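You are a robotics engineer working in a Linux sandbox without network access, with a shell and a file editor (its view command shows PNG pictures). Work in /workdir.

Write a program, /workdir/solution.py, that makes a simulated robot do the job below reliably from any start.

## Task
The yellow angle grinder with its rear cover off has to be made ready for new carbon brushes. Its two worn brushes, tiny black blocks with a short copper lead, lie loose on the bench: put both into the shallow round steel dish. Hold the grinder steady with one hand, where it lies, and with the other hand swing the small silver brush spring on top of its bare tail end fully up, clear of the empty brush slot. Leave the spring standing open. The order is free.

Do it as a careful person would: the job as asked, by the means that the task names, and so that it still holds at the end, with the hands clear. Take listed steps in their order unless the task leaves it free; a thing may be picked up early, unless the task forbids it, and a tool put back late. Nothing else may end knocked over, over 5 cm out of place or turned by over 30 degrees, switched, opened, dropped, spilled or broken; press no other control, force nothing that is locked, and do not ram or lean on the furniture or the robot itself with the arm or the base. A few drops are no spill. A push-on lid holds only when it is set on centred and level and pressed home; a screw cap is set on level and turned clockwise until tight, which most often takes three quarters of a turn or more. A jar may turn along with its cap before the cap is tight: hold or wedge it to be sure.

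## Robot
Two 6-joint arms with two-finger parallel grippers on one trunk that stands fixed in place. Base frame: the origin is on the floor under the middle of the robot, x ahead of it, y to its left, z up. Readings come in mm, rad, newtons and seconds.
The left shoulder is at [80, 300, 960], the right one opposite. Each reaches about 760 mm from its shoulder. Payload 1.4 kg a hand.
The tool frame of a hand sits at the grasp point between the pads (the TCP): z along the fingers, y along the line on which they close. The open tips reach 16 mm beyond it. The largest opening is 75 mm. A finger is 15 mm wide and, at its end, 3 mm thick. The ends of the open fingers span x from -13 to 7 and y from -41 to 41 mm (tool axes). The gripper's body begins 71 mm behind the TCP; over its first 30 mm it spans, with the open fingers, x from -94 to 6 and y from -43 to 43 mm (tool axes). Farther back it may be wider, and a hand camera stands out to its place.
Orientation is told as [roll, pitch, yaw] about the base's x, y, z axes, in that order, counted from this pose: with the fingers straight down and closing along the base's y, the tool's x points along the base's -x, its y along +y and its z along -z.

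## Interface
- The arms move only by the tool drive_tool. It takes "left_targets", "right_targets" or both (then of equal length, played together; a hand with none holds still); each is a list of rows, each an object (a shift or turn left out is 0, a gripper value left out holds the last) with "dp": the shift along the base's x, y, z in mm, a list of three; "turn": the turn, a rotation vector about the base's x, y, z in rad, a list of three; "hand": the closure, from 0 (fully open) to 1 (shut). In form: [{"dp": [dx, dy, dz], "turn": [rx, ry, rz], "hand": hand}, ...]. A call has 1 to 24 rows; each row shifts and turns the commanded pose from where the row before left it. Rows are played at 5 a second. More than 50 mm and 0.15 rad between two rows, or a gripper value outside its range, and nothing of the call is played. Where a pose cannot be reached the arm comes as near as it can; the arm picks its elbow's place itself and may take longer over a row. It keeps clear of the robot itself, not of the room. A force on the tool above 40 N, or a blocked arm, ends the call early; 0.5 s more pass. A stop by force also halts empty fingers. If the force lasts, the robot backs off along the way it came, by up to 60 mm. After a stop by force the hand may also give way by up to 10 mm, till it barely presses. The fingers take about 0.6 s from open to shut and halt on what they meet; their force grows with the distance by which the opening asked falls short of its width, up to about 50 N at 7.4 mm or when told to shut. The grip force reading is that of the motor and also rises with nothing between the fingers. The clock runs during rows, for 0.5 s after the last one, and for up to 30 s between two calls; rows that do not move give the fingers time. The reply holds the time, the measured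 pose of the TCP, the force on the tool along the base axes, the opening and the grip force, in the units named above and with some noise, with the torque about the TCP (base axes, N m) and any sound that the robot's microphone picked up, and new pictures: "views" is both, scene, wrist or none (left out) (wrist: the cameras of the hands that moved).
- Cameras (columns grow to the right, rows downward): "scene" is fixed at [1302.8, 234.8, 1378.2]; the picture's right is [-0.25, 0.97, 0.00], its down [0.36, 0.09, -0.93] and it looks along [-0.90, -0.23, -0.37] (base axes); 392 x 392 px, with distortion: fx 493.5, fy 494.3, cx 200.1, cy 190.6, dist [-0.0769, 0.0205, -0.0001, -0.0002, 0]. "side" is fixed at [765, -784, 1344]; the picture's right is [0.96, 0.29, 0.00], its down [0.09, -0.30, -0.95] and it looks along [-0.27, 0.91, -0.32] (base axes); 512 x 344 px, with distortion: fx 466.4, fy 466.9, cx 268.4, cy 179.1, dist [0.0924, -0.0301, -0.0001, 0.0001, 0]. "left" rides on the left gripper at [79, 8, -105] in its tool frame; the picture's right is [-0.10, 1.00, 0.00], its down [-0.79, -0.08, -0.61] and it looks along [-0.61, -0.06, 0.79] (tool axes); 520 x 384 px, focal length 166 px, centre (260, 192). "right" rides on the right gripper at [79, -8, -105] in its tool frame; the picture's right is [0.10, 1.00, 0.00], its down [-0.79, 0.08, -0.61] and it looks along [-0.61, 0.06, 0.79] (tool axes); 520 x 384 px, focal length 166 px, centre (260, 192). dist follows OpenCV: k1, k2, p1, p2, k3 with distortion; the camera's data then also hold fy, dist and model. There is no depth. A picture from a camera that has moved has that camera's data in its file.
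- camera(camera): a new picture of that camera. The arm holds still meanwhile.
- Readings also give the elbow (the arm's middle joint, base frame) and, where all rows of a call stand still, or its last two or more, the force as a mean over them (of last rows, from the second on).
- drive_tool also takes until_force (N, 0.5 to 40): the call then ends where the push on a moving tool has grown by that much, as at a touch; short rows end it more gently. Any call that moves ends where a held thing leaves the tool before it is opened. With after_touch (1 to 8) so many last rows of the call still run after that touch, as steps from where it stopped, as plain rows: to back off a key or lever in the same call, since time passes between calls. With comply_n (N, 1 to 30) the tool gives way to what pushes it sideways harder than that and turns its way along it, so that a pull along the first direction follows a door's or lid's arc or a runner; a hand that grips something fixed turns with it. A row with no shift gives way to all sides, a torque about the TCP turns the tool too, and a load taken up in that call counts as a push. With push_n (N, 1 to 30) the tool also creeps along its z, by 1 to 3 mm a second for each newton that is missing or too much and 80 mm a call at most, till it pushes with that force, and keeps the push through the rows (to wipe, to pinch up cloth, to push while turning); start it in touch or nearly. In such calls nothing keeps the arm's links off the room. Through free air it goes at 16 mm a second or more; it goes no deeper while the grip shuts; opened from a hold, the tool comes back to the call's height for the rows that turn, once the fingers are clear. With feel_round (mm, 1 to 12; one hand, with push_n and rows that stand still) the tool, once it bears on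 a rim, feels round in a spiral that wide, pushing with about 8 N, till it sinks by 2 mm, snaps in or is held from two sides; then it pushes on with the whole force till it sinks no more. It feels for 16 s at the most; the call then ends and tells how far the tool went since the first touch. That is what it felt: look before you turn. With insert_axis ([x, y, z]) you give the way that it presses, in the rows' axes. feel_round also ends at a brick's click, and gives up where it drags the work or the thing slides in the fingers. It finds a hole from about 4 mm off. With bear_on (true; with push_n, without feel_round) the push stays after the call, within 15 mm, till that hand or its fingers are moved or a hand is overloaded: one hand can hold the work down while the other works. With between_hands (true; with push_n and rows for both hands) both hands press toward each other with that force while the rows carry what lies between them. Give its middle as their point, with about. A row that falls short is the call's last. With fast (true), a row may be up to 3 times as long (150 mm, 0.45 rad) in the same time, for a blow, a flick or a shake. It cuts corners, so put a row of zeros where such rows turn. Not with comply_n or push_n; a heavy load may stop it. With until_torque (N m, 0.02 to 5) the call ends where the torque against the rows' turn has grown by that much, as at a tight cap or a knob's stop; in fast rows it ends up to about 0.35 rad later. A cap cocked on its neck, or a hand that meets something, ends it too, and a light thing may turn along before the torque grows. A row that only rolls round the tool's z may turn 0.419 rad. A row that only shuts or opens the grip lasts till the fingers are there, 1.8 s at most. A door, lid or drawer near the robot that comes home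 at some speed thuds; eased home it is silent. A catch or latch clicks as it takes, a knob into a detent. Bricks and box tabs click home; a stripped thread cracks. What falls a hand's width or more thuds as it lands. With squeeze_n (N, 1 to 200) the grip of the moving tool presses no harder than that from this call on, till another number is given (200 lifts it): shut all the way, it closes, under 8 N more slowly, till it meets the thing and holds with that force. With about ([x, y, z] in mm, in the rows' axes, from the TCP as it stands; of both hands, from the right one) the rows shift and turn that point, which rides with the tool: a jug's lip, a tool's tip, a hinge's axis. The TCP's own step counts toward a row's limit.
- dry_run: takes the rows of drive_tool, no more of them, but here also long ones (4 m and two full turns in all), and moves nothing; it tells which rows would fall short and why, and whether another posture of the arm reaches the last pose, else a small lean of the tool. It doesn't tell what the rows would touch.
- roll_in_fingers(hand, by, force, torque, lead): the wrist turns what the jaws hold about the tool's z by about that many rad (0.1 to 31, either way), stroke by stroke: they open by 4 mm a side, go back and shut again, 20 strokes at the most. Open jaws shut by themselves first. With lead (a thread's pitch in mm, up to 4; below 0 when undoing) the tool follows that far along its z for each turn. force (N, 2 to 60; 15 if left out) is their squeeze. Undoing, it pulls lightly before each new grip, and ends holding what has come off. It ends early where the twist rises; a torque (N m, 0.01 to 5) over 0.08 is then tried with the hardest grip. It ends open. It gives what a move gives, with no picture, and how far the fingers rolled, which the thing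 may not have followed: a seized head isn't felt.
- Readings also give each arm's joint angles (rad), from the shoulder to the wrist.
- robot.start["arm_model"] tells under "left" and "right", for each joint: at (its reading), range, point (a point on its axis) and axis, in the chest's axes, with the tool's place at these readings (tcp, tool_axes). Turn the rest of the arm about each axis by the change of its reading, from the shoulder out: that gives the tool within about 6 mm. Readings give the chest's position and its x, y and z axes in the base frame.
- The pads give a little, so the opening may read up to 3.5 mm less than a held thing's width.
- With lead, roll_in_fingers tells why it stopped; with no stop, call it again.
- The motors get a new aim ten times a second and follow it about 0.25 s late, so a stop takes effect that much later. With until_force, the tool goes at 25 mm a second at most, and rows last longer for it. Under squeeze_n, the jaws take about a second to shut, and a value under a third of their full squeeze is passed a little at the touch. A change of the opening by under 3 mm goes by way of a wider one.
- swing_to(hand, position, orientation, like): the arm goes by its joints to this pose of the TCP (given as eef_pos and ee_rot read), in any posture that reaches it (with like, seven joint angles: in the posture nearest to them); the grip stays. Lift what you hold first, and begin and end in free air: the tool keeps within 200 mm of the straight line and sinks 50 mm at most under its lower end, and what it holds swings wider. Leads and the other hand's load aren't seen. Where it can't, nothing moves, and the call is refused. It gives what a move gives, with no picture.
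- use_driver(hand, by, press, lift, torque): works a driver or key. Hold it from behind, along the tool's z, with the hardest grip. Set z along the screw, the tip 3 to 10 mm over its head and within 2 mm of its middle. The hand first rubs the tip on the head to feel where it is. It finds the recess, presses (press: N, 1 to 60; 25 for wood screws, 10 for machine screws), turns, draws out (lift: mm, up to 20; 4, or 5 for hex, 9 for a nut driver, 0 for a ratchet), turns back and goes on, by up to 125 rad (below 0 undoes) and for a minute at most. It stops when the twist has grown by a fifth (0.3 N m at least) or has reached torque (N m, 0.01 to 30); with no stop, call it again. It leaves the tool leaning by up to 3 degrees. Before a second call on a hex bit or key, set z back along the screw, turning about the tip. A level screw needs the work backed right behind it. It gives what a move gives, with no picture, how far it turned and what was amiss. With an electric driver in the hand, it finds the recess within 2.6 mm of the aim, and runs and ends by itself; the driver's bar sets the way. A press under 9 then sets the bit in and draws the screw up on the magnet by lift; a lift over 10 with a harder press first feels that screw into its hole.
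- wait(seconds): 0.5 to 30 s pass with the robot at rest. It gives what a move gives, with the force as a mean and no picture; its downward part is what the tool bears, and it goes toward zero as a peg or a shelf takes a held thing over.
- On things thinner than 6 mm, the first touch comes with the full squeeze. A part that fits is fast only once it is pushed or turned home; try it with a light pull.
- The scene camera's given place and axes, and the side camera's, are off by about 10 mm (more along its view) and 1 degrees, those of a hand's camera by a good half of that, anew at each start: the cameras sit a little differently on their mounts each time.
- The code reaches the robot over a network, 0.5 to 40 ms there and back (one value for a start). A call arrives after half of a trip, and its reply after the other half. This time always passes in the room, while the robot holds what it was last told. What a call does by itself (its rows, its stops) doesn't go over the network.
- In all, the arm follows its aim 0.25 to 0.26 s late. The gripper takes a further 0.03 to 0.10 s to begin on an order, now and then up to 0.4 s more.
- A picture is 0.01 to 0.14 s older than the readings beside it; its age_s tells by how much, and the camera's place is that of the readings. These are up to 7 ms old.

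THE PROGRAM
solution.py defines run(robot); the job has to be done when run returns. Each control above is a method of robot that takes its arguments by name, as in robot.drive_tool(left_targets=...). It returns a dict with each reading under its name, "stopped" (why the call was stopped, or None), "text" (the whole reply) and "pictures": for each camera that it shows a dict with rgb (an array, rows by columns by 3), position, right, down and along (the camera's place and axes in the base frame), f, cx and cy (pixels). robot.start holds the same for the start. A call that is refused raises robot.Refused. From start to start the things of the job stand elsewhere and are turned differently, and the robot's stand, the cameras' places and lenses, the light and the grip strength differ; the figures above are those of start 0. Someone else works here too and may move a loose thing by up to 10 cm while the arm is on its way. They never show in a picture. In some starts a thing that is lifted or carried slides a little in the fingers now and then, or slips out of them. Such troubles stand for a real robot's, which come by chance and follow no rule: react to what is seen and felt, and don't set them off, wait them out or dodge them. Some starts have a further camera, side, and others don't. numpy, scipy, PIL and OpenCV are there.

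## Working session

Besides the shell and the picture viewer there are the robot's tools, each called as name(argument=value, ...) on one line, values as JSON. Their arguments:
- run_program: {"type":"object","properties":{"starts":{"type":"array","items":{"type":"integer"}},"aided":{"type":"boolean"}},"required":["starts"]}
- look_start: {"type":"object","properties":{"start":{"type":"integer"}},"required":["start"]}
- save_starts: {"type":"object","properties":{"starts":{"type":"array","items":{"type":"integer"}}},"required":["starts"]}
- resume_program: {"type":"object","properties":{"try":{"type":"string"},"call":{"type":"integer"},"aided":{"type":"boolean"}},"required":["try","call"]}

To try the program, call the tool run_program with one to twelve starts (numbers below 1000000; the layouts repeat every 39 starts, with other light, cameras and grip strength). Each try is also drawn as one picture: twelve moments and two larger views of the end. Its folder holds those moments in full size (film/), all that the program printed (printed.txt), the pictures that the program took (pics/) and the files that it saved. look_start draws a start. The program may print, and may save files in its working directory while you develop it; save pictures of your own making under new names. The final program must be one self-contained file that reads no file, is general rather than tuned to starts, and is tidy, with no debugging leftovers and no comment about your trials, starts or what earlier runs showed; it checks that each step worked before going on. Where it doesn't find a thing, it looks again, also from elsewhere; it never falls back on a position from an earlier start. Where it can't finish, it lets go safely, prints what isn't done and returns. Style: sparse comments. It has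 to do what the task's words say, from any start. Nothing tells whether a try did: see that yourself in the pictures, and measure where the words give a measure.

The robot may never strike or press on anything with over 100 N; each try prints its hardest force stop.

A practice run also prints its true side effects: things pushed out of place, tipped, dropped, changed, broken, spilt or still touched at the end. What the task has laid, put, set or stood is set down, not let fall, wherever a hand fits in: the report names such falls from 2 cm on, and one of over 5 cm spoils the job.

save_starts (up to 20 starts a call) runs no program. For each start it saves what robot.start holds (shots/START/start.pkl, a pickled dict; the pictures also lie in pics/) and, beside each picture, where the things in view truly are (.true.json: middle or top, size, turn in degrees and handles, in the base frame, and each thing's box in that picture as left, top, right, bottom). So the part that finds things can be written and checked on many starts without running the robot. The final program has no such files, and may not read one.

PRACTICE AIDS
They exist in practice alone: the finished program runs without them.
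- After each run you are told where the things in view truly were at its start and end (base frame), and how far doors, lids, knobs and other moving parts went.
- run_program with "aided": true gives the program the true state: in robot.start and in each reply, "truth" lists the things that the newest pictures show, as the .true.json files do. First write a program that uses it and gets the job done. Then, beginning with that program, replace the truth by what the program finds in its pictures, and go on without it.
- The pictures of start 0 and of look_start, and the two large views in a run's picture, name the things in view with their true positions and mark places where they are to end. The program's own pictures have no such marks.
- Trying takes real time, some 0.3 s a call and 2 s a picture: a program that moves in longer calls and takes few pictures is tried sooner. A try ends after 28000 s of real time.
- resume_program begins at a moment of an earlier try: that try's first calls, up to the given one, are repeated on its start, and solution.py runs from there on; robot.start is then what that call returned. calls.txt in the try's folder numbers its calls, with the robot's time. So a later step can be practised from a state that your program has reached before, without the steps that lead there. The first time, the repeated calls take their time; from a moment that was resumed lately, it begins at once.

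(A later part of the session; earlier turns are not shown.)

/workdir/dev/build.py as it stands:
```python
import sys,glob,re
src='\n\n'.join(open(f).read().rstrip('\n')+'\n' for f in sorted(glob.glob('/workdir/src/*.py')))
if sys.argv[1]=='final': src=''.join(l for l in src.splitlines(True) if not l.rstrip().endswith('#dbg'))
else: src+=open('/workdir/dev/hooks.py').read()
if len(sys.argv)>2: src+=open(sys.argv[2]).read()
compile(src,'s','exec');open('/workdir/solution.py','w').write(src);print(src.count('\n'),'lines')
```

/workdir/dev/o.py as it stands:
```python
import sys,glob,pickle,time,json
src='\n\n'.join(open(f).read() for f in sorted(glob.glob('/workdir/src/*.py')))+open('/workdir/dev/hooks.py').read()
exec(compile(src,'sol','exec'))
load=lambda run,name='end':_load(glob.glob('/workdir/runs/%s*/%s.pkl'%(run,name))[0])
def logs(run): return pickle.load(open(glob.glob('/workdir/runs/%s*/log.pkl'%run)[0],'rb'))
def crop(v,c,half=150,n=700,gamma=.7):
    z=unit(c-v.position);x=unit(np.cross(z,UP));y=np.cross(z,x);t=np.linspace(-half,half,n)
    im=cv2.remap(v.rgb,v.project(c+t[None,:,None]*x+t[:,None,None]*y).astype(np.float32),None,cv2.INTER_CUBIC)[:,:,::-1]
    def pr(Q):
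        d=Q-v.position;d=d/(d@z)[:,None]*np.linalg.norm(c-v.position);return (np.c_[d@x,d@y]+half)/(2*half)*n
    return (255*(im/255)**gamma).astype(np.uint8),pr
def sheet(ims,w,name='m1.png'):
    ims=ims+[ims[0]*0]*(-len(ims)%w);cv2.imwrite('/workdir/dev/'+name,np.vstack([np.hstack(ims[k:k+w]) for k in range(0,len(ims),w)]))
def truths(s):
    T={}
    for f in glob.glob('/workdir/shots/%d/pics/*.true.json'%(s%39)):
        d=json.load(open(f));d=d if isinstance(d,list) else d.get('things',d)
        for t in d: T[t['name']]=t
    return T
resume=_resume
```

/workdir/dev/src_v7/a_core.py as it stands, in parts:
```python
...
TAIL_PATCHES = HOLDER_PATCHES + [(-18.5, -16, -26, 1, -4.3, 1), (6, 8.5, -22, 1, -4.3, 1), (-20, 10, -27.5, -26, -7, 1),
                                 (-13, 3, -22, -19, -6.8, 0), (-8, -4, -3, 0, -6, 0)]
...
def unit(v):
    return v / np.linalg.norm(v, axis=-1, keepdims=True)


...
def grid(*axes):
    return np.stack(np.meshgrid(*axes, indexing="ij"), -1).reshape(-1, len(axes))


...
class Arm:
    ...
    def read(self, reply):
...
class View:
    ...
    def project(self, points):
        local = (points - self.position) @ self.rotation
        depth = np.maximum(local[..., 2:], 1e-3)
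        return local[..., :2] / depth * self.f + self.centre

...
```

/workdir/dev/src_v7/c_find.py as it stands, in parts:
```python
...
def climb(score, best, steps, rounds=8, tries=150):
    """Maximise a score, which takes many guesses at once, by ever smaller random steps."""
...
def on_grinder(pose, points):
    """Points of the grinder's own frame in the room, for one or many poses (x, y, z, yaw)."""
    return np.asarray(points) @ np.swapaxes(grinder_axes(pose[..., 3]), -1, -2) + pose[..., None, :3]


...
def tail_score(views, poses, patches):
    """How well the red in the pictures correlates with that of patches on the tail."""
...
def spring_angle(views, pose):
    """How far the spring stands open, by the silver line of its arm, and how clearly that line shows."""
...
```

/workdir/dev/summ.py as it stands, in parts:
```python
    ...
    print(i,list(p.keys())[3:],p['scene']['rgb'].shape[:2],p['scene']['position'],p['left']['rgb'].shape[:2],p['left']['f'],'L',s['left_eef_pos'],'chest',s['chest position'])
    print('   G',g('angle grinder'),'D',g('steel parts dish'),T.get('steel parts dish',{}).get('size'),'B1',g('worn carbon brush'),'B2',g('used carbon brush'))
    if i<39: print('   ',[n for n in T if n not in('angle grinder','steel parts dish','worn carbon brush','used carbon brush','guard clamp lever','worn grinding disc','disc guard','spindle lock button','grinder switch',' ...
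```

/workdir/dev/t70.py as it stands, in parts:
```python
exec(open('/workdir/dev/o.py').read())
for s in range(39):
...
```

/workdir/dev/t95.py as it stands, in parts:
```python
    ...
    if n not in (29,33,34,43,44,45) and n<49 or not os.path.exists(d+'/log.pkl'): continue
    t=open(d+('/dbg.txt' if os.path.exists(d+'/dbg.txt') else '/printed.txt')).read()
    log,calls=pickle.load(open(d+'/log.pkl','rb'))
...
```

```bash
cd /workdir; cat src/g_spring.py
```

```text
# ---------------------------------------------------------------- the spring

def plan_hold(rig, arm, grinder):
    """A pose of the open hand astride the gear head, with its camera toward the tail."""
    along, about = grid(np.arange(0, 0.75, 0.05), np.arange(-0.6, 0.61, 0.03)).T
    tilt = Rotation.from_euler("YX", np.c_[about, -along]).as_matrix()
    rotation = grinder_axes(grinder[3]) @ tilt @ attitude(np.pi / 2, 0)
    position = np.broadcast_to(on_grinder(grinder, [HEAD_GRIP])[0], (len(along), 3))
    margin = np.minimum(arm.inverse(position, rotation)[1], arm.inverse(position - 45 * rotation[..., 2], rotation)[1])
    gaps = np.minimum(*rig.clearances(arm, position, rotation, MAX_OPENING))[:, FINGER_SPHERES:].min(1)
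    cost = np.abs(about) + 0.3 * np.abs(along - 0.4) - 2 * np.minimum(margin, 0.1)
    cost[(margin < 0.02) | (gaps < 8)] = np.inf
    if np.isinf(cost.min()):
        raise Failure("the gear head is out of reach")
    return position[0], rotation[cost.argmin()]


def sight_grinder(rig, arm):
    """The grinder's pose as this arm sees its body; it is sought anew if it is not where it was."""
    room = rig.room
    for distances, extent in (((110, 260), 55), ((200, 380), 120)):
        views = rig.inspect(arm, on_grinder(room.grinder, [[-5, 80, 0]])[0], 3, distances, extent, steepness=0.9)
        if len(views) < 2:
            continue
        pose, fit = climb(lambda poses: body_score(views, poses, 2.5), room.grinder, [4, 4, 1, 0.04])
        print("body", pose - room.grinder, "%.2f" % fit)  #dbg
        if fit > 0.35 and np.linalg.norm(pose - room.grinder) < 12:
            return pose
        pose, fit = find_grinder(views, Area(room.grinder - 280, room.grinder + 280, 5), room.bench)
        print("body anew", pose - room.grinder, "%.2f" % fit)  #dbg
        if fit > 0.35:
            room.grinder = pose
            return pose
    raise Failure("the grinder is not to be seen")


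def hold_grinder(rig, arm):
    """Grip the gear head where it lies."""
    for attempt in range(4):
        rig.drive(arm, [], opening=MAX_OPENING, rest=3)
        grinder = sight_grinder(rig, arm)
        position, rotation = plan_hold(rig, arm, grinder)
        above = position - 50 * rotation[:, 2]
        if not rig.travel(arm, arm.inverse(above, rotation)[0]):
            continue
        rig.settle(arm, above, np.zeros(3), 1.5)
        view = rig.look(arm)
        pose, fit = climb(lambda poses: body_score([view], poses, 4), grinder, [5, 5, 0, 0])
        print("above %.2f" % fit, pose - grinder, end=" ")  #dbg
        if fit < 0.15 - 0.04 * attempt or np.linalg.norm(pose - grinder) > 7 + attempt:
            continue
        if rig.glide(arm, position, rotation) and rig.settle(arm, position, np.zeros(3), 2) < 8:
            rig.drive(arm, [], opening=0, rest=7, squeeze_n=20)
            print("hold", arm.pose()[0] - position, arm.force, arm.opening, rig.reply[arm.name + "_finger_force"])  #dbg
            if holds_grinder(arm):
                return
        let_go(rig, arm)
    raise Failure("the gear head cannot be gripped")


def holds_grinder(arm):
    return 40 < arm.opening < MAX_OPENING - 4


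def let_go(rig, arm):
    rig.drive(arm, [], opening=MAX_OPENING, rest=5)
    position, rotation = arm.pose()
    rig.glide(arm, position - 50 * rotation[:, 2], rotation)


def plan_push(rig, arm, grinder):
    """Tool axes that lay one fingertip's edge flat across the spring's way, and the middle of that edge."""
    bearing, lean, side = grid(np.arange(0.2, 0.7, 0.05), np.arange(0.1, 1.2, 0.05), [-1, 1]).T
    rotation = grinder_axes(grinder[3]) @ attitude(bearing, lean, side * np.pi / 2) @ turn([0, 0.09, 0])
    edge = np.outer(side, [0, -PUSH_OPENING / 2, 0]) + [0, 0, 14.8]
    cost = lean + 1.5 * bearing
    for point in on_grinder(grinder, [[-12, -10, 15], [12, -9, 0]]):
        position = point - np.einsum("nij,nj->ni", rotation, edge)
        q, margin = arm.inverse(position, rotation)
        gaps = np.minimum(*rig.clearances(arm, position, rotation, PUSH_OPENING))[:, FINGER_SPHERES:].min(1)
        cost[(margin < 0.04) | (q[:, 2] < 0.7) | (gaps < 6)] = np.inf
    if np.isinf(cost.min()):
        raise Failure("the spring is out of reach")
    print("push %.2f %.2f" % (bearing[cost.argmin()], lean[cost.argmin()]), side[cost.argmin()], gaps[cost.argmin()].round(), end=" ")  #dbg
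    return rotation[cost.argmin()], edge[cost.argmin()]


def push_spring(rig, arm, angle, height, beyond):
    """Sweep a fingertip over the brush holder at this height, against the spring's tab."""
    room = rig.room
    rotation, edge = plan_push(rig, arm, room.grinder)

    def at(*point):
        return on_grinder(room.grinder, [point])[0]

    def approach(*point, **options):
        rig.glide(arm, at(*point) - rotation @ edge, rotation, **options)

    if not rig.travel(arm, arm.inverse(at(-10, -24, 22) - rotation @ edge, rotation)[0], opening=PUSH_OPENING):
        return False
    view = rig.look(arm)
    pose, fit = climb(lambda poses: tail_score([view], poses, TAIL_PATCHES), room.grinder, [2, 2, 0, 0], 7, 200)
    print("sight", pose - room.grinder, "%.2f" % fit, end=" ")  #dbg
    if fit < 0.55:
        return False
    room.grinder = pose

    level = height + FINGERTIP_THICKNESS * abs(rotation[2, 1])
    start, end = SPRING_LENGTH * np.cos(SPRING_SHUT + angle) - 4.5, PUSH_END + beyond
    approach(start, -10, 14)
    approach(start, -10, level + 1, step=4)
    rig.settle(arm, at(start, -10, level), edge)
    print("level %.1f" % level, end=" ")  #dbg
    farthest, stalled, riding = -np.inf, 0, 0
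    for _ in range(60):
        x, y, z = (arm.locate(edge) - room.grinder[:3]) @ grinder_axes(room.grinder[3])
        TRACE('%.1f,%.1f,%.1f' % (x, y, z))  #dbg
        riding = riding + 1 if z > level + 1.2 else 0
        if x > end or max(stalled, riding) > 6:
            break
        ahead = 0 if abs(z - level) > 1.2 else min(2, end + 1 - x)
        farthest, stalled = (x, 0) if x > farthest + 0.4 else (farthest, stalled + (ahead > 0))
        if not rig.nudge(arm, at(x + ahead, np.interp(x, [0, 6], [-9.7, -8.5]), level) - arm.locate(edge), edge):
            break
    print("end %.1f,%.1f,%.1f after" % (x, y, z), _)  #dbg
    approach(x - 1, y, 30)
    return True


def watch_spring(rig, arm):
    """Place the grinder by close looks at its tail; return the spring's angle, or 0 if that is unclear."""
    room = rig.room
    for doubt in (4, 6, 9):
        views = rig.inspect(arm, on_grinder(room.grinder, [[-4, -8, 0]])[0], 3, (60, 200), 25, bias=(0, -0.4, 0.3))
        if len(views) > 1:
            pose, fit = fit_tail(views, room.grinder, doubt)
            print("watch", pose - room.grinder, "%.2f" % fit, "%.0f %.2f" % tuple(np.array(spring_angle(views, pose)) * [57.3, 1]))  #dbg
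            KEEP(views, pose, fit)  #dbg
            if fit > 0.7:
                room.grinder = pose
                angle, clarity = spring_angle(views, pose)
                return angle if clarity > 0.2 else 0
        room.grinder = sight_grinder(rig, arm)
    raise Failure("the brush holder is not to be seen")


def swing_spring(rig, arm, holder):
    """Push from high up first, since a finger too low would catch on the holder."""
    angle, height, beyond = 0, 0.8, 0.0
    for _ in range(8):
        if not holds_grinder(holder):
            return
        pushed = push_spring(rig, arm, angle if angle > 0.3 else 0, height, beyond)
        before, angle = angle, watch_spring(rig, arm)
        if pushed and angle > SPRING_OPEN:
            return
        if pushed and angle - before < 0.3:
            height = max(height - 1.2, -3)
        elif pushed:
            height, beyond = height - 0.6, beyond + 1


def open_spring(rig):
    head = on_grinder(rig.room.grinder, [HEAD_GRIP])[0]
    arm = rig.take_arm(lambda a: a.reach(rig.room.grinder[:3]) - a.reach(head))
    holder = rig.other(arm)
    watch_spring(rig, arm)
    for _ in range(2):
        rig.park(arm)
        hold_grinder(rig, holder)
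        MARK("held")  #dbg
        try:
            swing_spring(rig, arm, holder)
        finally:
            let_go(rig, holder)
        rig.park(holder)
        if watch_spring(rig, arm) > SPRING_OPEN:
            return
    raise Failure("it does not follow the finger")
```

View /workdir/runs/074_start345/film.png

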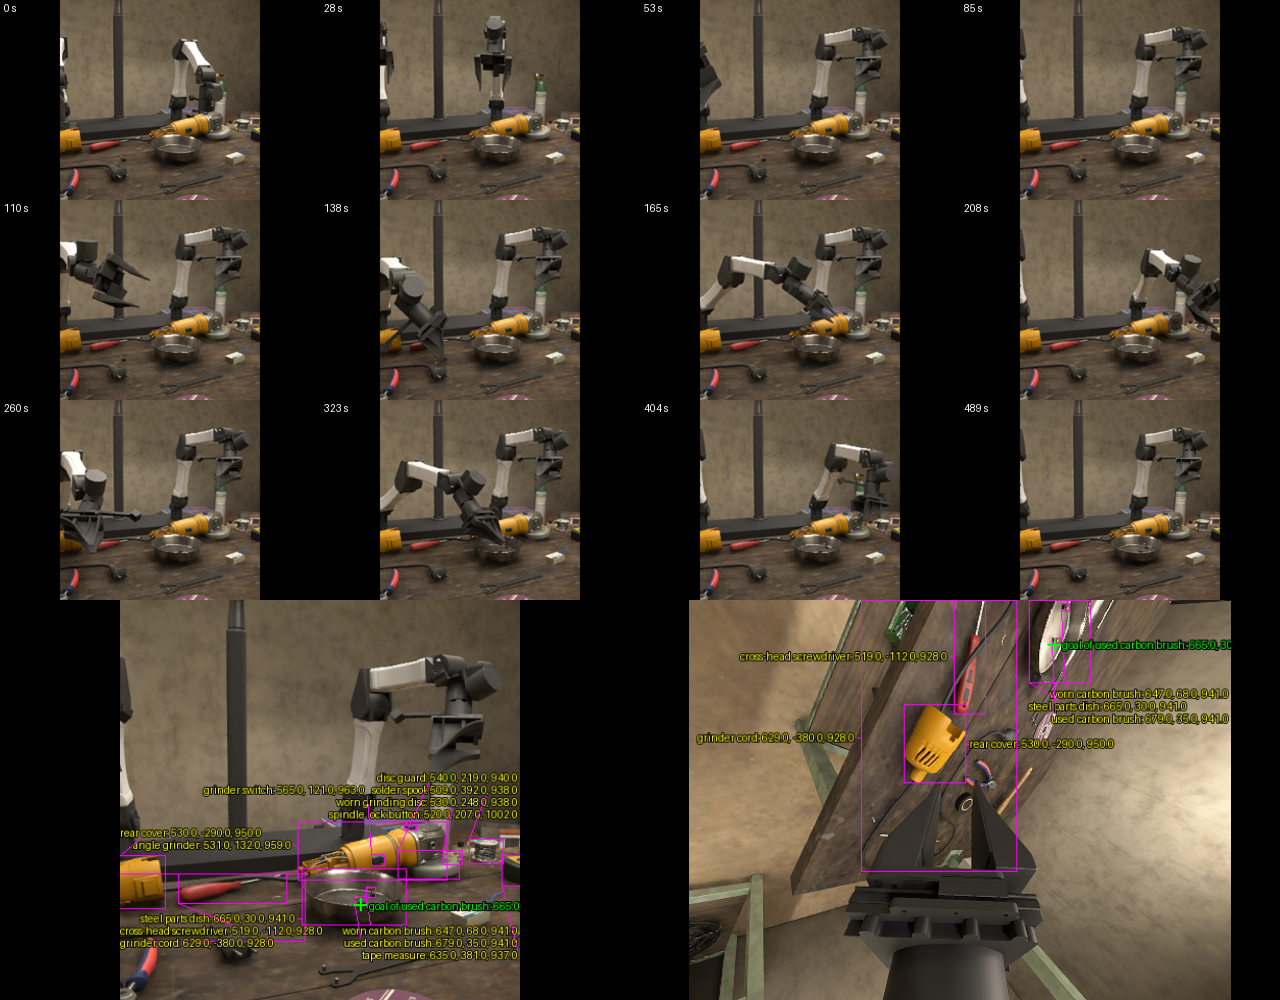

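```bash
cd /workdir; tail -22 runs/074_start345/calls.txt | cut -c1-150; ls runs/074_start345/pics | tail -8; cat runs/074_start345/pics/$(ls runs/074_start345/pics | grep json | tail -1); grep -h "^map" runs/07[123]*/dbg.txt | head -5; ls runs/072_start326 runs/071_start480; cat runs/072_start326/dbg.txt | cut -c1-260
```

```text
317 458.6 s drive_tool
318 459.7 s drive_tool
319 461.9 s drive_tool
320 462.9 s drive_tool
321 466.0 s drive_tool
322 467.8 s drive_tool
323 468.5 s drive_tool
324 468.6 s camera
325 469.8 s drive_tool
326 471.2 s drive_tool
327 472.4 s drive_tool
328 473.1 s drive_tool
329 473.1 s camera
330 474.5 s drive_tool
331 477.4 s drive_tool
332 479.4 s drive_tool
333 480.1 s drive_tool
334 480.1 s camera
335 481.6 s drive_tool
336 487.0 s drive_tool
337 487.7 s drive_tool
338 488.9 s drive_tool
356_right.json
356_right.png
365_right.json
365_right.png
371_right.json
371_right.png
376_right.json
376_right.png
{"position": [461.7, 16.4, 1045.4], "right": [-0.164, 0.2937, -0.9417], "down": [-0.6216, 0.7104, 0.3299], "along": [0.7659, 0.6396, 0.0661], "f": 165.7, "cx": 260.0, "cy": 192.0, "age_s": 0.097}map 916.6702788667775 [710.   28.  957.7] 0.5907622413021139 [586.5  68.4 973.7   0. ] 0.4883021684434034
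map 916.6763226989152 [680.   48.  957.7] 0.6989346686112186 [536.6  72.1 971.3   0. ] 0.5224460669312584
map 918.4101485319444 [670.   62.  959.4] 0.6850702237212906 [535.3  74.9 973.6   0. ] 0.47265082056984764
map 920.6542633096067 [536.   90.  963.7] 0.7866797942280549 [384.2 119.7 975.5   0. ] 0.5140401142663437
map 918.3602342606796 [718.   64.  959.4] 0.6617398470609042 [587.2 115.2 973.6   0. ] 0.4759751999993275
runs/071_start480:
calls.txt
dbg.txt
film.png
log.pkl
map_room.pkl
printed.txt
solution.py

runs/072_start326:
calls.txt
dbg.txt
film.png
log.pkl
map_room.pkl
printed.txt
solution.py
map 918.3602342606796 [718.   64.  959.4] 0.6617398470609042 [587.2 115.2 973.6   0. ] 0.4759751999993275
<map_room call 60>

lead 0.43 [698. -85. 932.] False right 3 dish  0.26 [0.57 bulk 0.00 copper 0.15 block 1.00] gold 0.44 close 0.57 [-0.2 -1.1 -2.4] u [275.   0.   0.]
pinch cost 0.02 lean 0.71 tilt -0.61 open 14 bend 0.79 gap 15.8 [-2.7 -0.1 -2.4] others 0
sight [-0.1  1.6  0.9] 1.18 [0.2 0.9 0.6] 1.40 [ 0.4 -1.3  0.2] [-0.7 -0.3 -0.1] shut 6.8 lifted 6.8
release cost 2.00 lean 1.24 tilt -0.53 bend 0.64 gap 3.5 [-13.3  -4.3  41.7]
dish [-4.  0.  2.] 0.41 down [-0.4  1.2 -0.4] 6.3
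dish [ 0. -2.  2.] 0.84 0.44 [  0.  -9. -26.] 0.15 [ -3.  -2. -24.] 
lead 0.23 [786. -52. 932.] False right 3 dish [ 0. -4.  2.] 0.32 [0.47 bulk 0.00 copper 0.17 block 1.00] gold 0.39 close 0.47 [ 4.5  3.5 -3. ] w [14.  0.  0.]
pinch cost 0.54 lean 1.18 tilt -0.92 open 12 bend 0.42 gap 4.8 [ 2.8 -1.3  0.2] others 0
drag cost 1.01 reach 766 [0.24, 1.3, -1.59, 8.75] bend 0.63 gap 14.7
sight [-0.4  0.1 -0.3] 1.23 [-0.7  0.  -0.6] 1.04 [-1. -1. -1.] [-0.7 -0.1 -1.4] shut 0.0 lifted 12.1

lead 1.00 [791. -49. 918.] False right 3 dish [ 2.  0. -2.] 0.34 [0.49 bulk 0.01 copper 0.16 block 0.99] gold 0.31 close 0.49 [ 6.4  1.4 10.5] w [16.  0.  0.]
pinch cost 0.67 lean 1.28 tilt -0.91 open 15 bend 0.42 gap 0.7 [ 4.1 -1.4  1.4] others 2
drag cost 1.45 reach 772 [0.23, 1.32, -1.57, 5.22] bend 0.60 gap 13.8
sight [-0.1 -0.  -0.3] 1.24 [-0.5  0.2 -0.4] 1.19 [-0.4  0.4 -0.1] [-1.3 -1.8 -0.4] shut 0.3 lifted 14.9

lead 1.00 [797. -48. 918.] False right 3 dish [4. 4. 0.] 0.40 [0.48 bulk 0.01 copper 0.20 block 1.00] gold 0.34 close 0.48 [ 6.3  3.6 10.5] w [15.  0.  0.]
pinch cost 1.01 lean 1.33 tilt -0.91 open 15 bend 0.43 gap 0.4 [4.8 1.3 5.8] others 1
drag cost 2.10 reach 780 [0.24, 1.32, -1.58, 1.62] bend 0.52 gap 12.8

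lead 0.22 [749. 366. 925.] False left 3 dish  0.16 [0.60 bulk 0.59 copper 0.04 block 1.00] gold 0.54 close 0.00 [-1.2 -0.8 -0.2] u [317.   0.  90.]

lead 0.19 [ 781. -322.  934.] False right 3 dish  0.00 [0.19 bulk 0.61 copper 0.06 block 1.00] gold 0.10 close 0.00 [ 10.9 -13.6   0.2] u [116.   0.   0.]

lead 0.18 [ 720. -100.  918.] True right 4 dish [2. 0. 2.] 0.39 
lead 0.38 [802. -44. 929.] False right 3 dish [ 4.  6. -2.] 0.35 [0.41 bulk 0.01 copper 0.14 block 0.99] gold 0.38 close 0.41 [ 1.3  1.5 -2. ] w [16.  0.  0.]
pinch cost 1.19 lean 1.30 tilt -0.93 open 16 bend 0.44 gap 0.3 [2.4 2.1 7.6] others 0
drag cost 2.15 reach 780 [0.24, 1.32, -1.57, 1.65] bend 0.49 gap 12.3

lead 0.18 [550.  70. 918.] True left 4 dish [ 2.  8. -2.] 0.72 
lead 0.18 [720. 240. 918.] True left 4 dish [ 4. 10. -2.] 0.54 
lead 0.20 [723. 347. 920.] False left 3 dish  0.10 [0.52 bulk 0.60 copper 0.07 block 1.00] gold 0.39 close 0.00 [24.1 20.6  3.7] u [311.   0.  90.]

lead 0.17 [ 550. -100.  918.] True left 4 dish  0.11 
lead 0.17 [531.  20. 923.] False left 3 dish  0.24 [0.11 bulk 0.05 copper 0.02 block 0.83] gold -0.07 close 0.00 [ 2.3  0.6 -1.8] w [110.  30.   0.]

lead 0.16 [ 739. -215.  931.] False right 3 dish  0.06 [0.40 bulk 0.56 copper 0.67 block 1.00] gold 0.02 close 0.00 [ 3.6 16.6 -5.7] u [179.  15.   0.]

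lead 0.16 [ 720. -270.  918.] True right 4 dish  0.10 
lead 0.17 [ 569. -163.  926.] False left 3 dish  0.22 [0.18 bulk 1.00 copper 0.17 block 1.00] gold -0.06 close 0.00 [-8.6 -0.8  7.3] u [340. 240.   0.]

lead 0.15 [ 550. -270.  918.] True right 4 dish  0.27 
lead 0.14 [ 720. -440.  918.] True right 4 dish  0.01 Not done: the brushes are not both in the dish (no further brush is to be seen).
<stow_brushes call 419>
watch [-1.8  3.8 -4.9  0. ] 0.94 7 0.40
body [ 1.8  2.  -0.2  0. ] 0.53
above 0.28 [3.2 2.4 0.  0. ] hold [-0.6  0.1  0.4] [-0.2 -0.4  0.7] 59.0 17.9
<held call 462>
push 0.20 0.75 1.0 51.0 sight [ 0.1 -0.4  0.   0. ] 0.91 level 2.7 end 7.8,-8.1,3.8 after 21
watch [-0.2  0.  -0.3  0. ] 0.90 27 0.54
push 0.20 0.75 1.0 51.0 sight [ 0.6 -0.6  0.   0. ] 0.90 level 2.1 end 8.6,-8.4,2.2 after 17
watch [ 1.3  1.3 -1.   0. ] 0.98 80 0.47
watch [ 0.9 -0.5 -1.   0. ] 0.79 79 0.26
<open_spring call 569>
<withdraw call 572>
```

```bash
cd /workdir; cat > dev/verf.py <<'E'
import sys,os
exec(open('/workdir/dev/o.py').read())
def mk(f):
    j=json.load(open(f));v=object.__new__(View)
    v.rgb=cv2.imread(f[:-5]+'.png')[:,:,::-1].copy();v.f=j['f'];v.centre=np.array([j['cx'],j['cy']])-.5
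    v.position=np.array(j['position']);v.rotation=np.array([j[k] for k in('right','down','along')]).T;v.free=np.full(v.rgb.shape[:2],255,np.uint8)
    return v
ims=[]
for run in sys.argv[1:]:
    for d in sorted(glob.glob('/workdir/runs/%s*'%run)):
        s=int(d.split('start')[1]);G=np.array(truths(s)['angle grinder']['middle'])
        pose=np.r_[G+[4,-58,12],0.]
        fs=sorted(glob.glob(d+'/pics/*.json'),key=lambda f:int(os.path.basename(f).split('_')[0]))
        R=[]
        for f in fs[-3:]:
            v=mk(f)
            g=pose+np.c_[grid(np.arange(-20,21,1.5),np.arange(-20,21,1.5),[-8,0,8],[0])]
            p,fit=climb(lambda P:tail_score([v],P,TAIL_PATCHES),g[tail_score([v],g,TAIL_PATCHES).argmax()],[1,1,1,.03],6,100)
            R.append((fit,v,p))
        R.sort(key=lambda r:-r[0])
        print(os.path.basename(d),[(round(f,2),round(np.degrees(spring_angle([v],p)[0]))) for f,v,p in R],open(d+'/printed.txt').read()[:150].strip())
        fit,v,p=min(R[:2],key=lambda r:np.linalg.norm(r[1].position-r[2][:3])/max(.2,unit(r[1].position-r[2][:3])[2])**.5)
        c=on_grinder(p,[[-2,-6,0]])[0]
        t=np.linspace(-22,22,220)
        im=cv2.remap(v.rgb,v.project(c+t[None,:,None]*[1,0,0]-t[:,None,None]*[0,1,0]).astype(np.float32),None,cv2.INTER_CUBIC)[:,:,::-1]
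        im=(255*(im/255)**.7).astype(np.uint8);cv2.putText(im,str(s),(3,14),0,.5,(0,0,255),1);ims.append(im)
sheet(ims,min(5,len(ims)))
E
python dev/verf.py 074
```

```text
Traceback (most recent call last):
  File "/workdir/dev/verf.py", line 11, in <module>
    s=int(d.split('start')[1]);G=np.array(truths(s)['angle grinder']['middle'])
                                          ~~~~~~~~~~~~~~~~~~~~~~~~~~^^^^^^^^^^
KeyError: 'middle'
```

View /workdir/dev/m1.png

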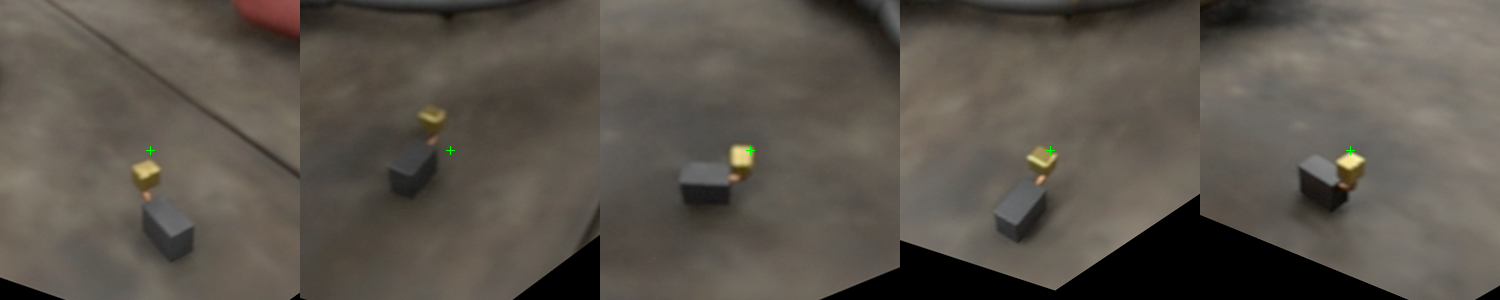

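```bash
cd /workdir; python - <<'E'
exec(open('/workdir/dev/o.py').read())
print(truths(345)['angle grinder'])
E
sed -i "s/G=np.array(truths(s)\['angle grinder'\]\['middle'\])/G=np.array([v for k,v in truths(s)['angle grinder'].items() if 'middle' in k or 'cent' in k][0])/" dev/verf.py; python dev/verf.py 074
```

```text
{'name': 'angle grinder', 'centre': [531.0, 132.0, 959.0], 'size': [76.0, 66.0, 279.0], 'yaw': 0.0, 'tilt': 99, 'foot_top_z': [905.0, 1013.0], 'box': [48, 325, 205, 384]}
074_start345 [(np.float64(0.83), 20), (np.float64(0.81), 82), (np.float64(0.77), 86)] 
074_start346 [(np.float64(0.81), 76), (np.float64(0.77), 5), (np.float64(0.68), 86)] 
074_start347 [(np.float64(0.93), 16), (np.float64(0.93), 24), (np.float64(0.68), 86)] 
```

View /workdir/dev/m1.png

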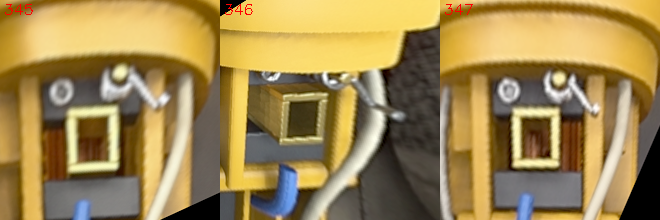

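```bash
cd /workdir; cp solution.py dev/final_v7.py; python dev/build.py dev
```

```text
1741 lines
```

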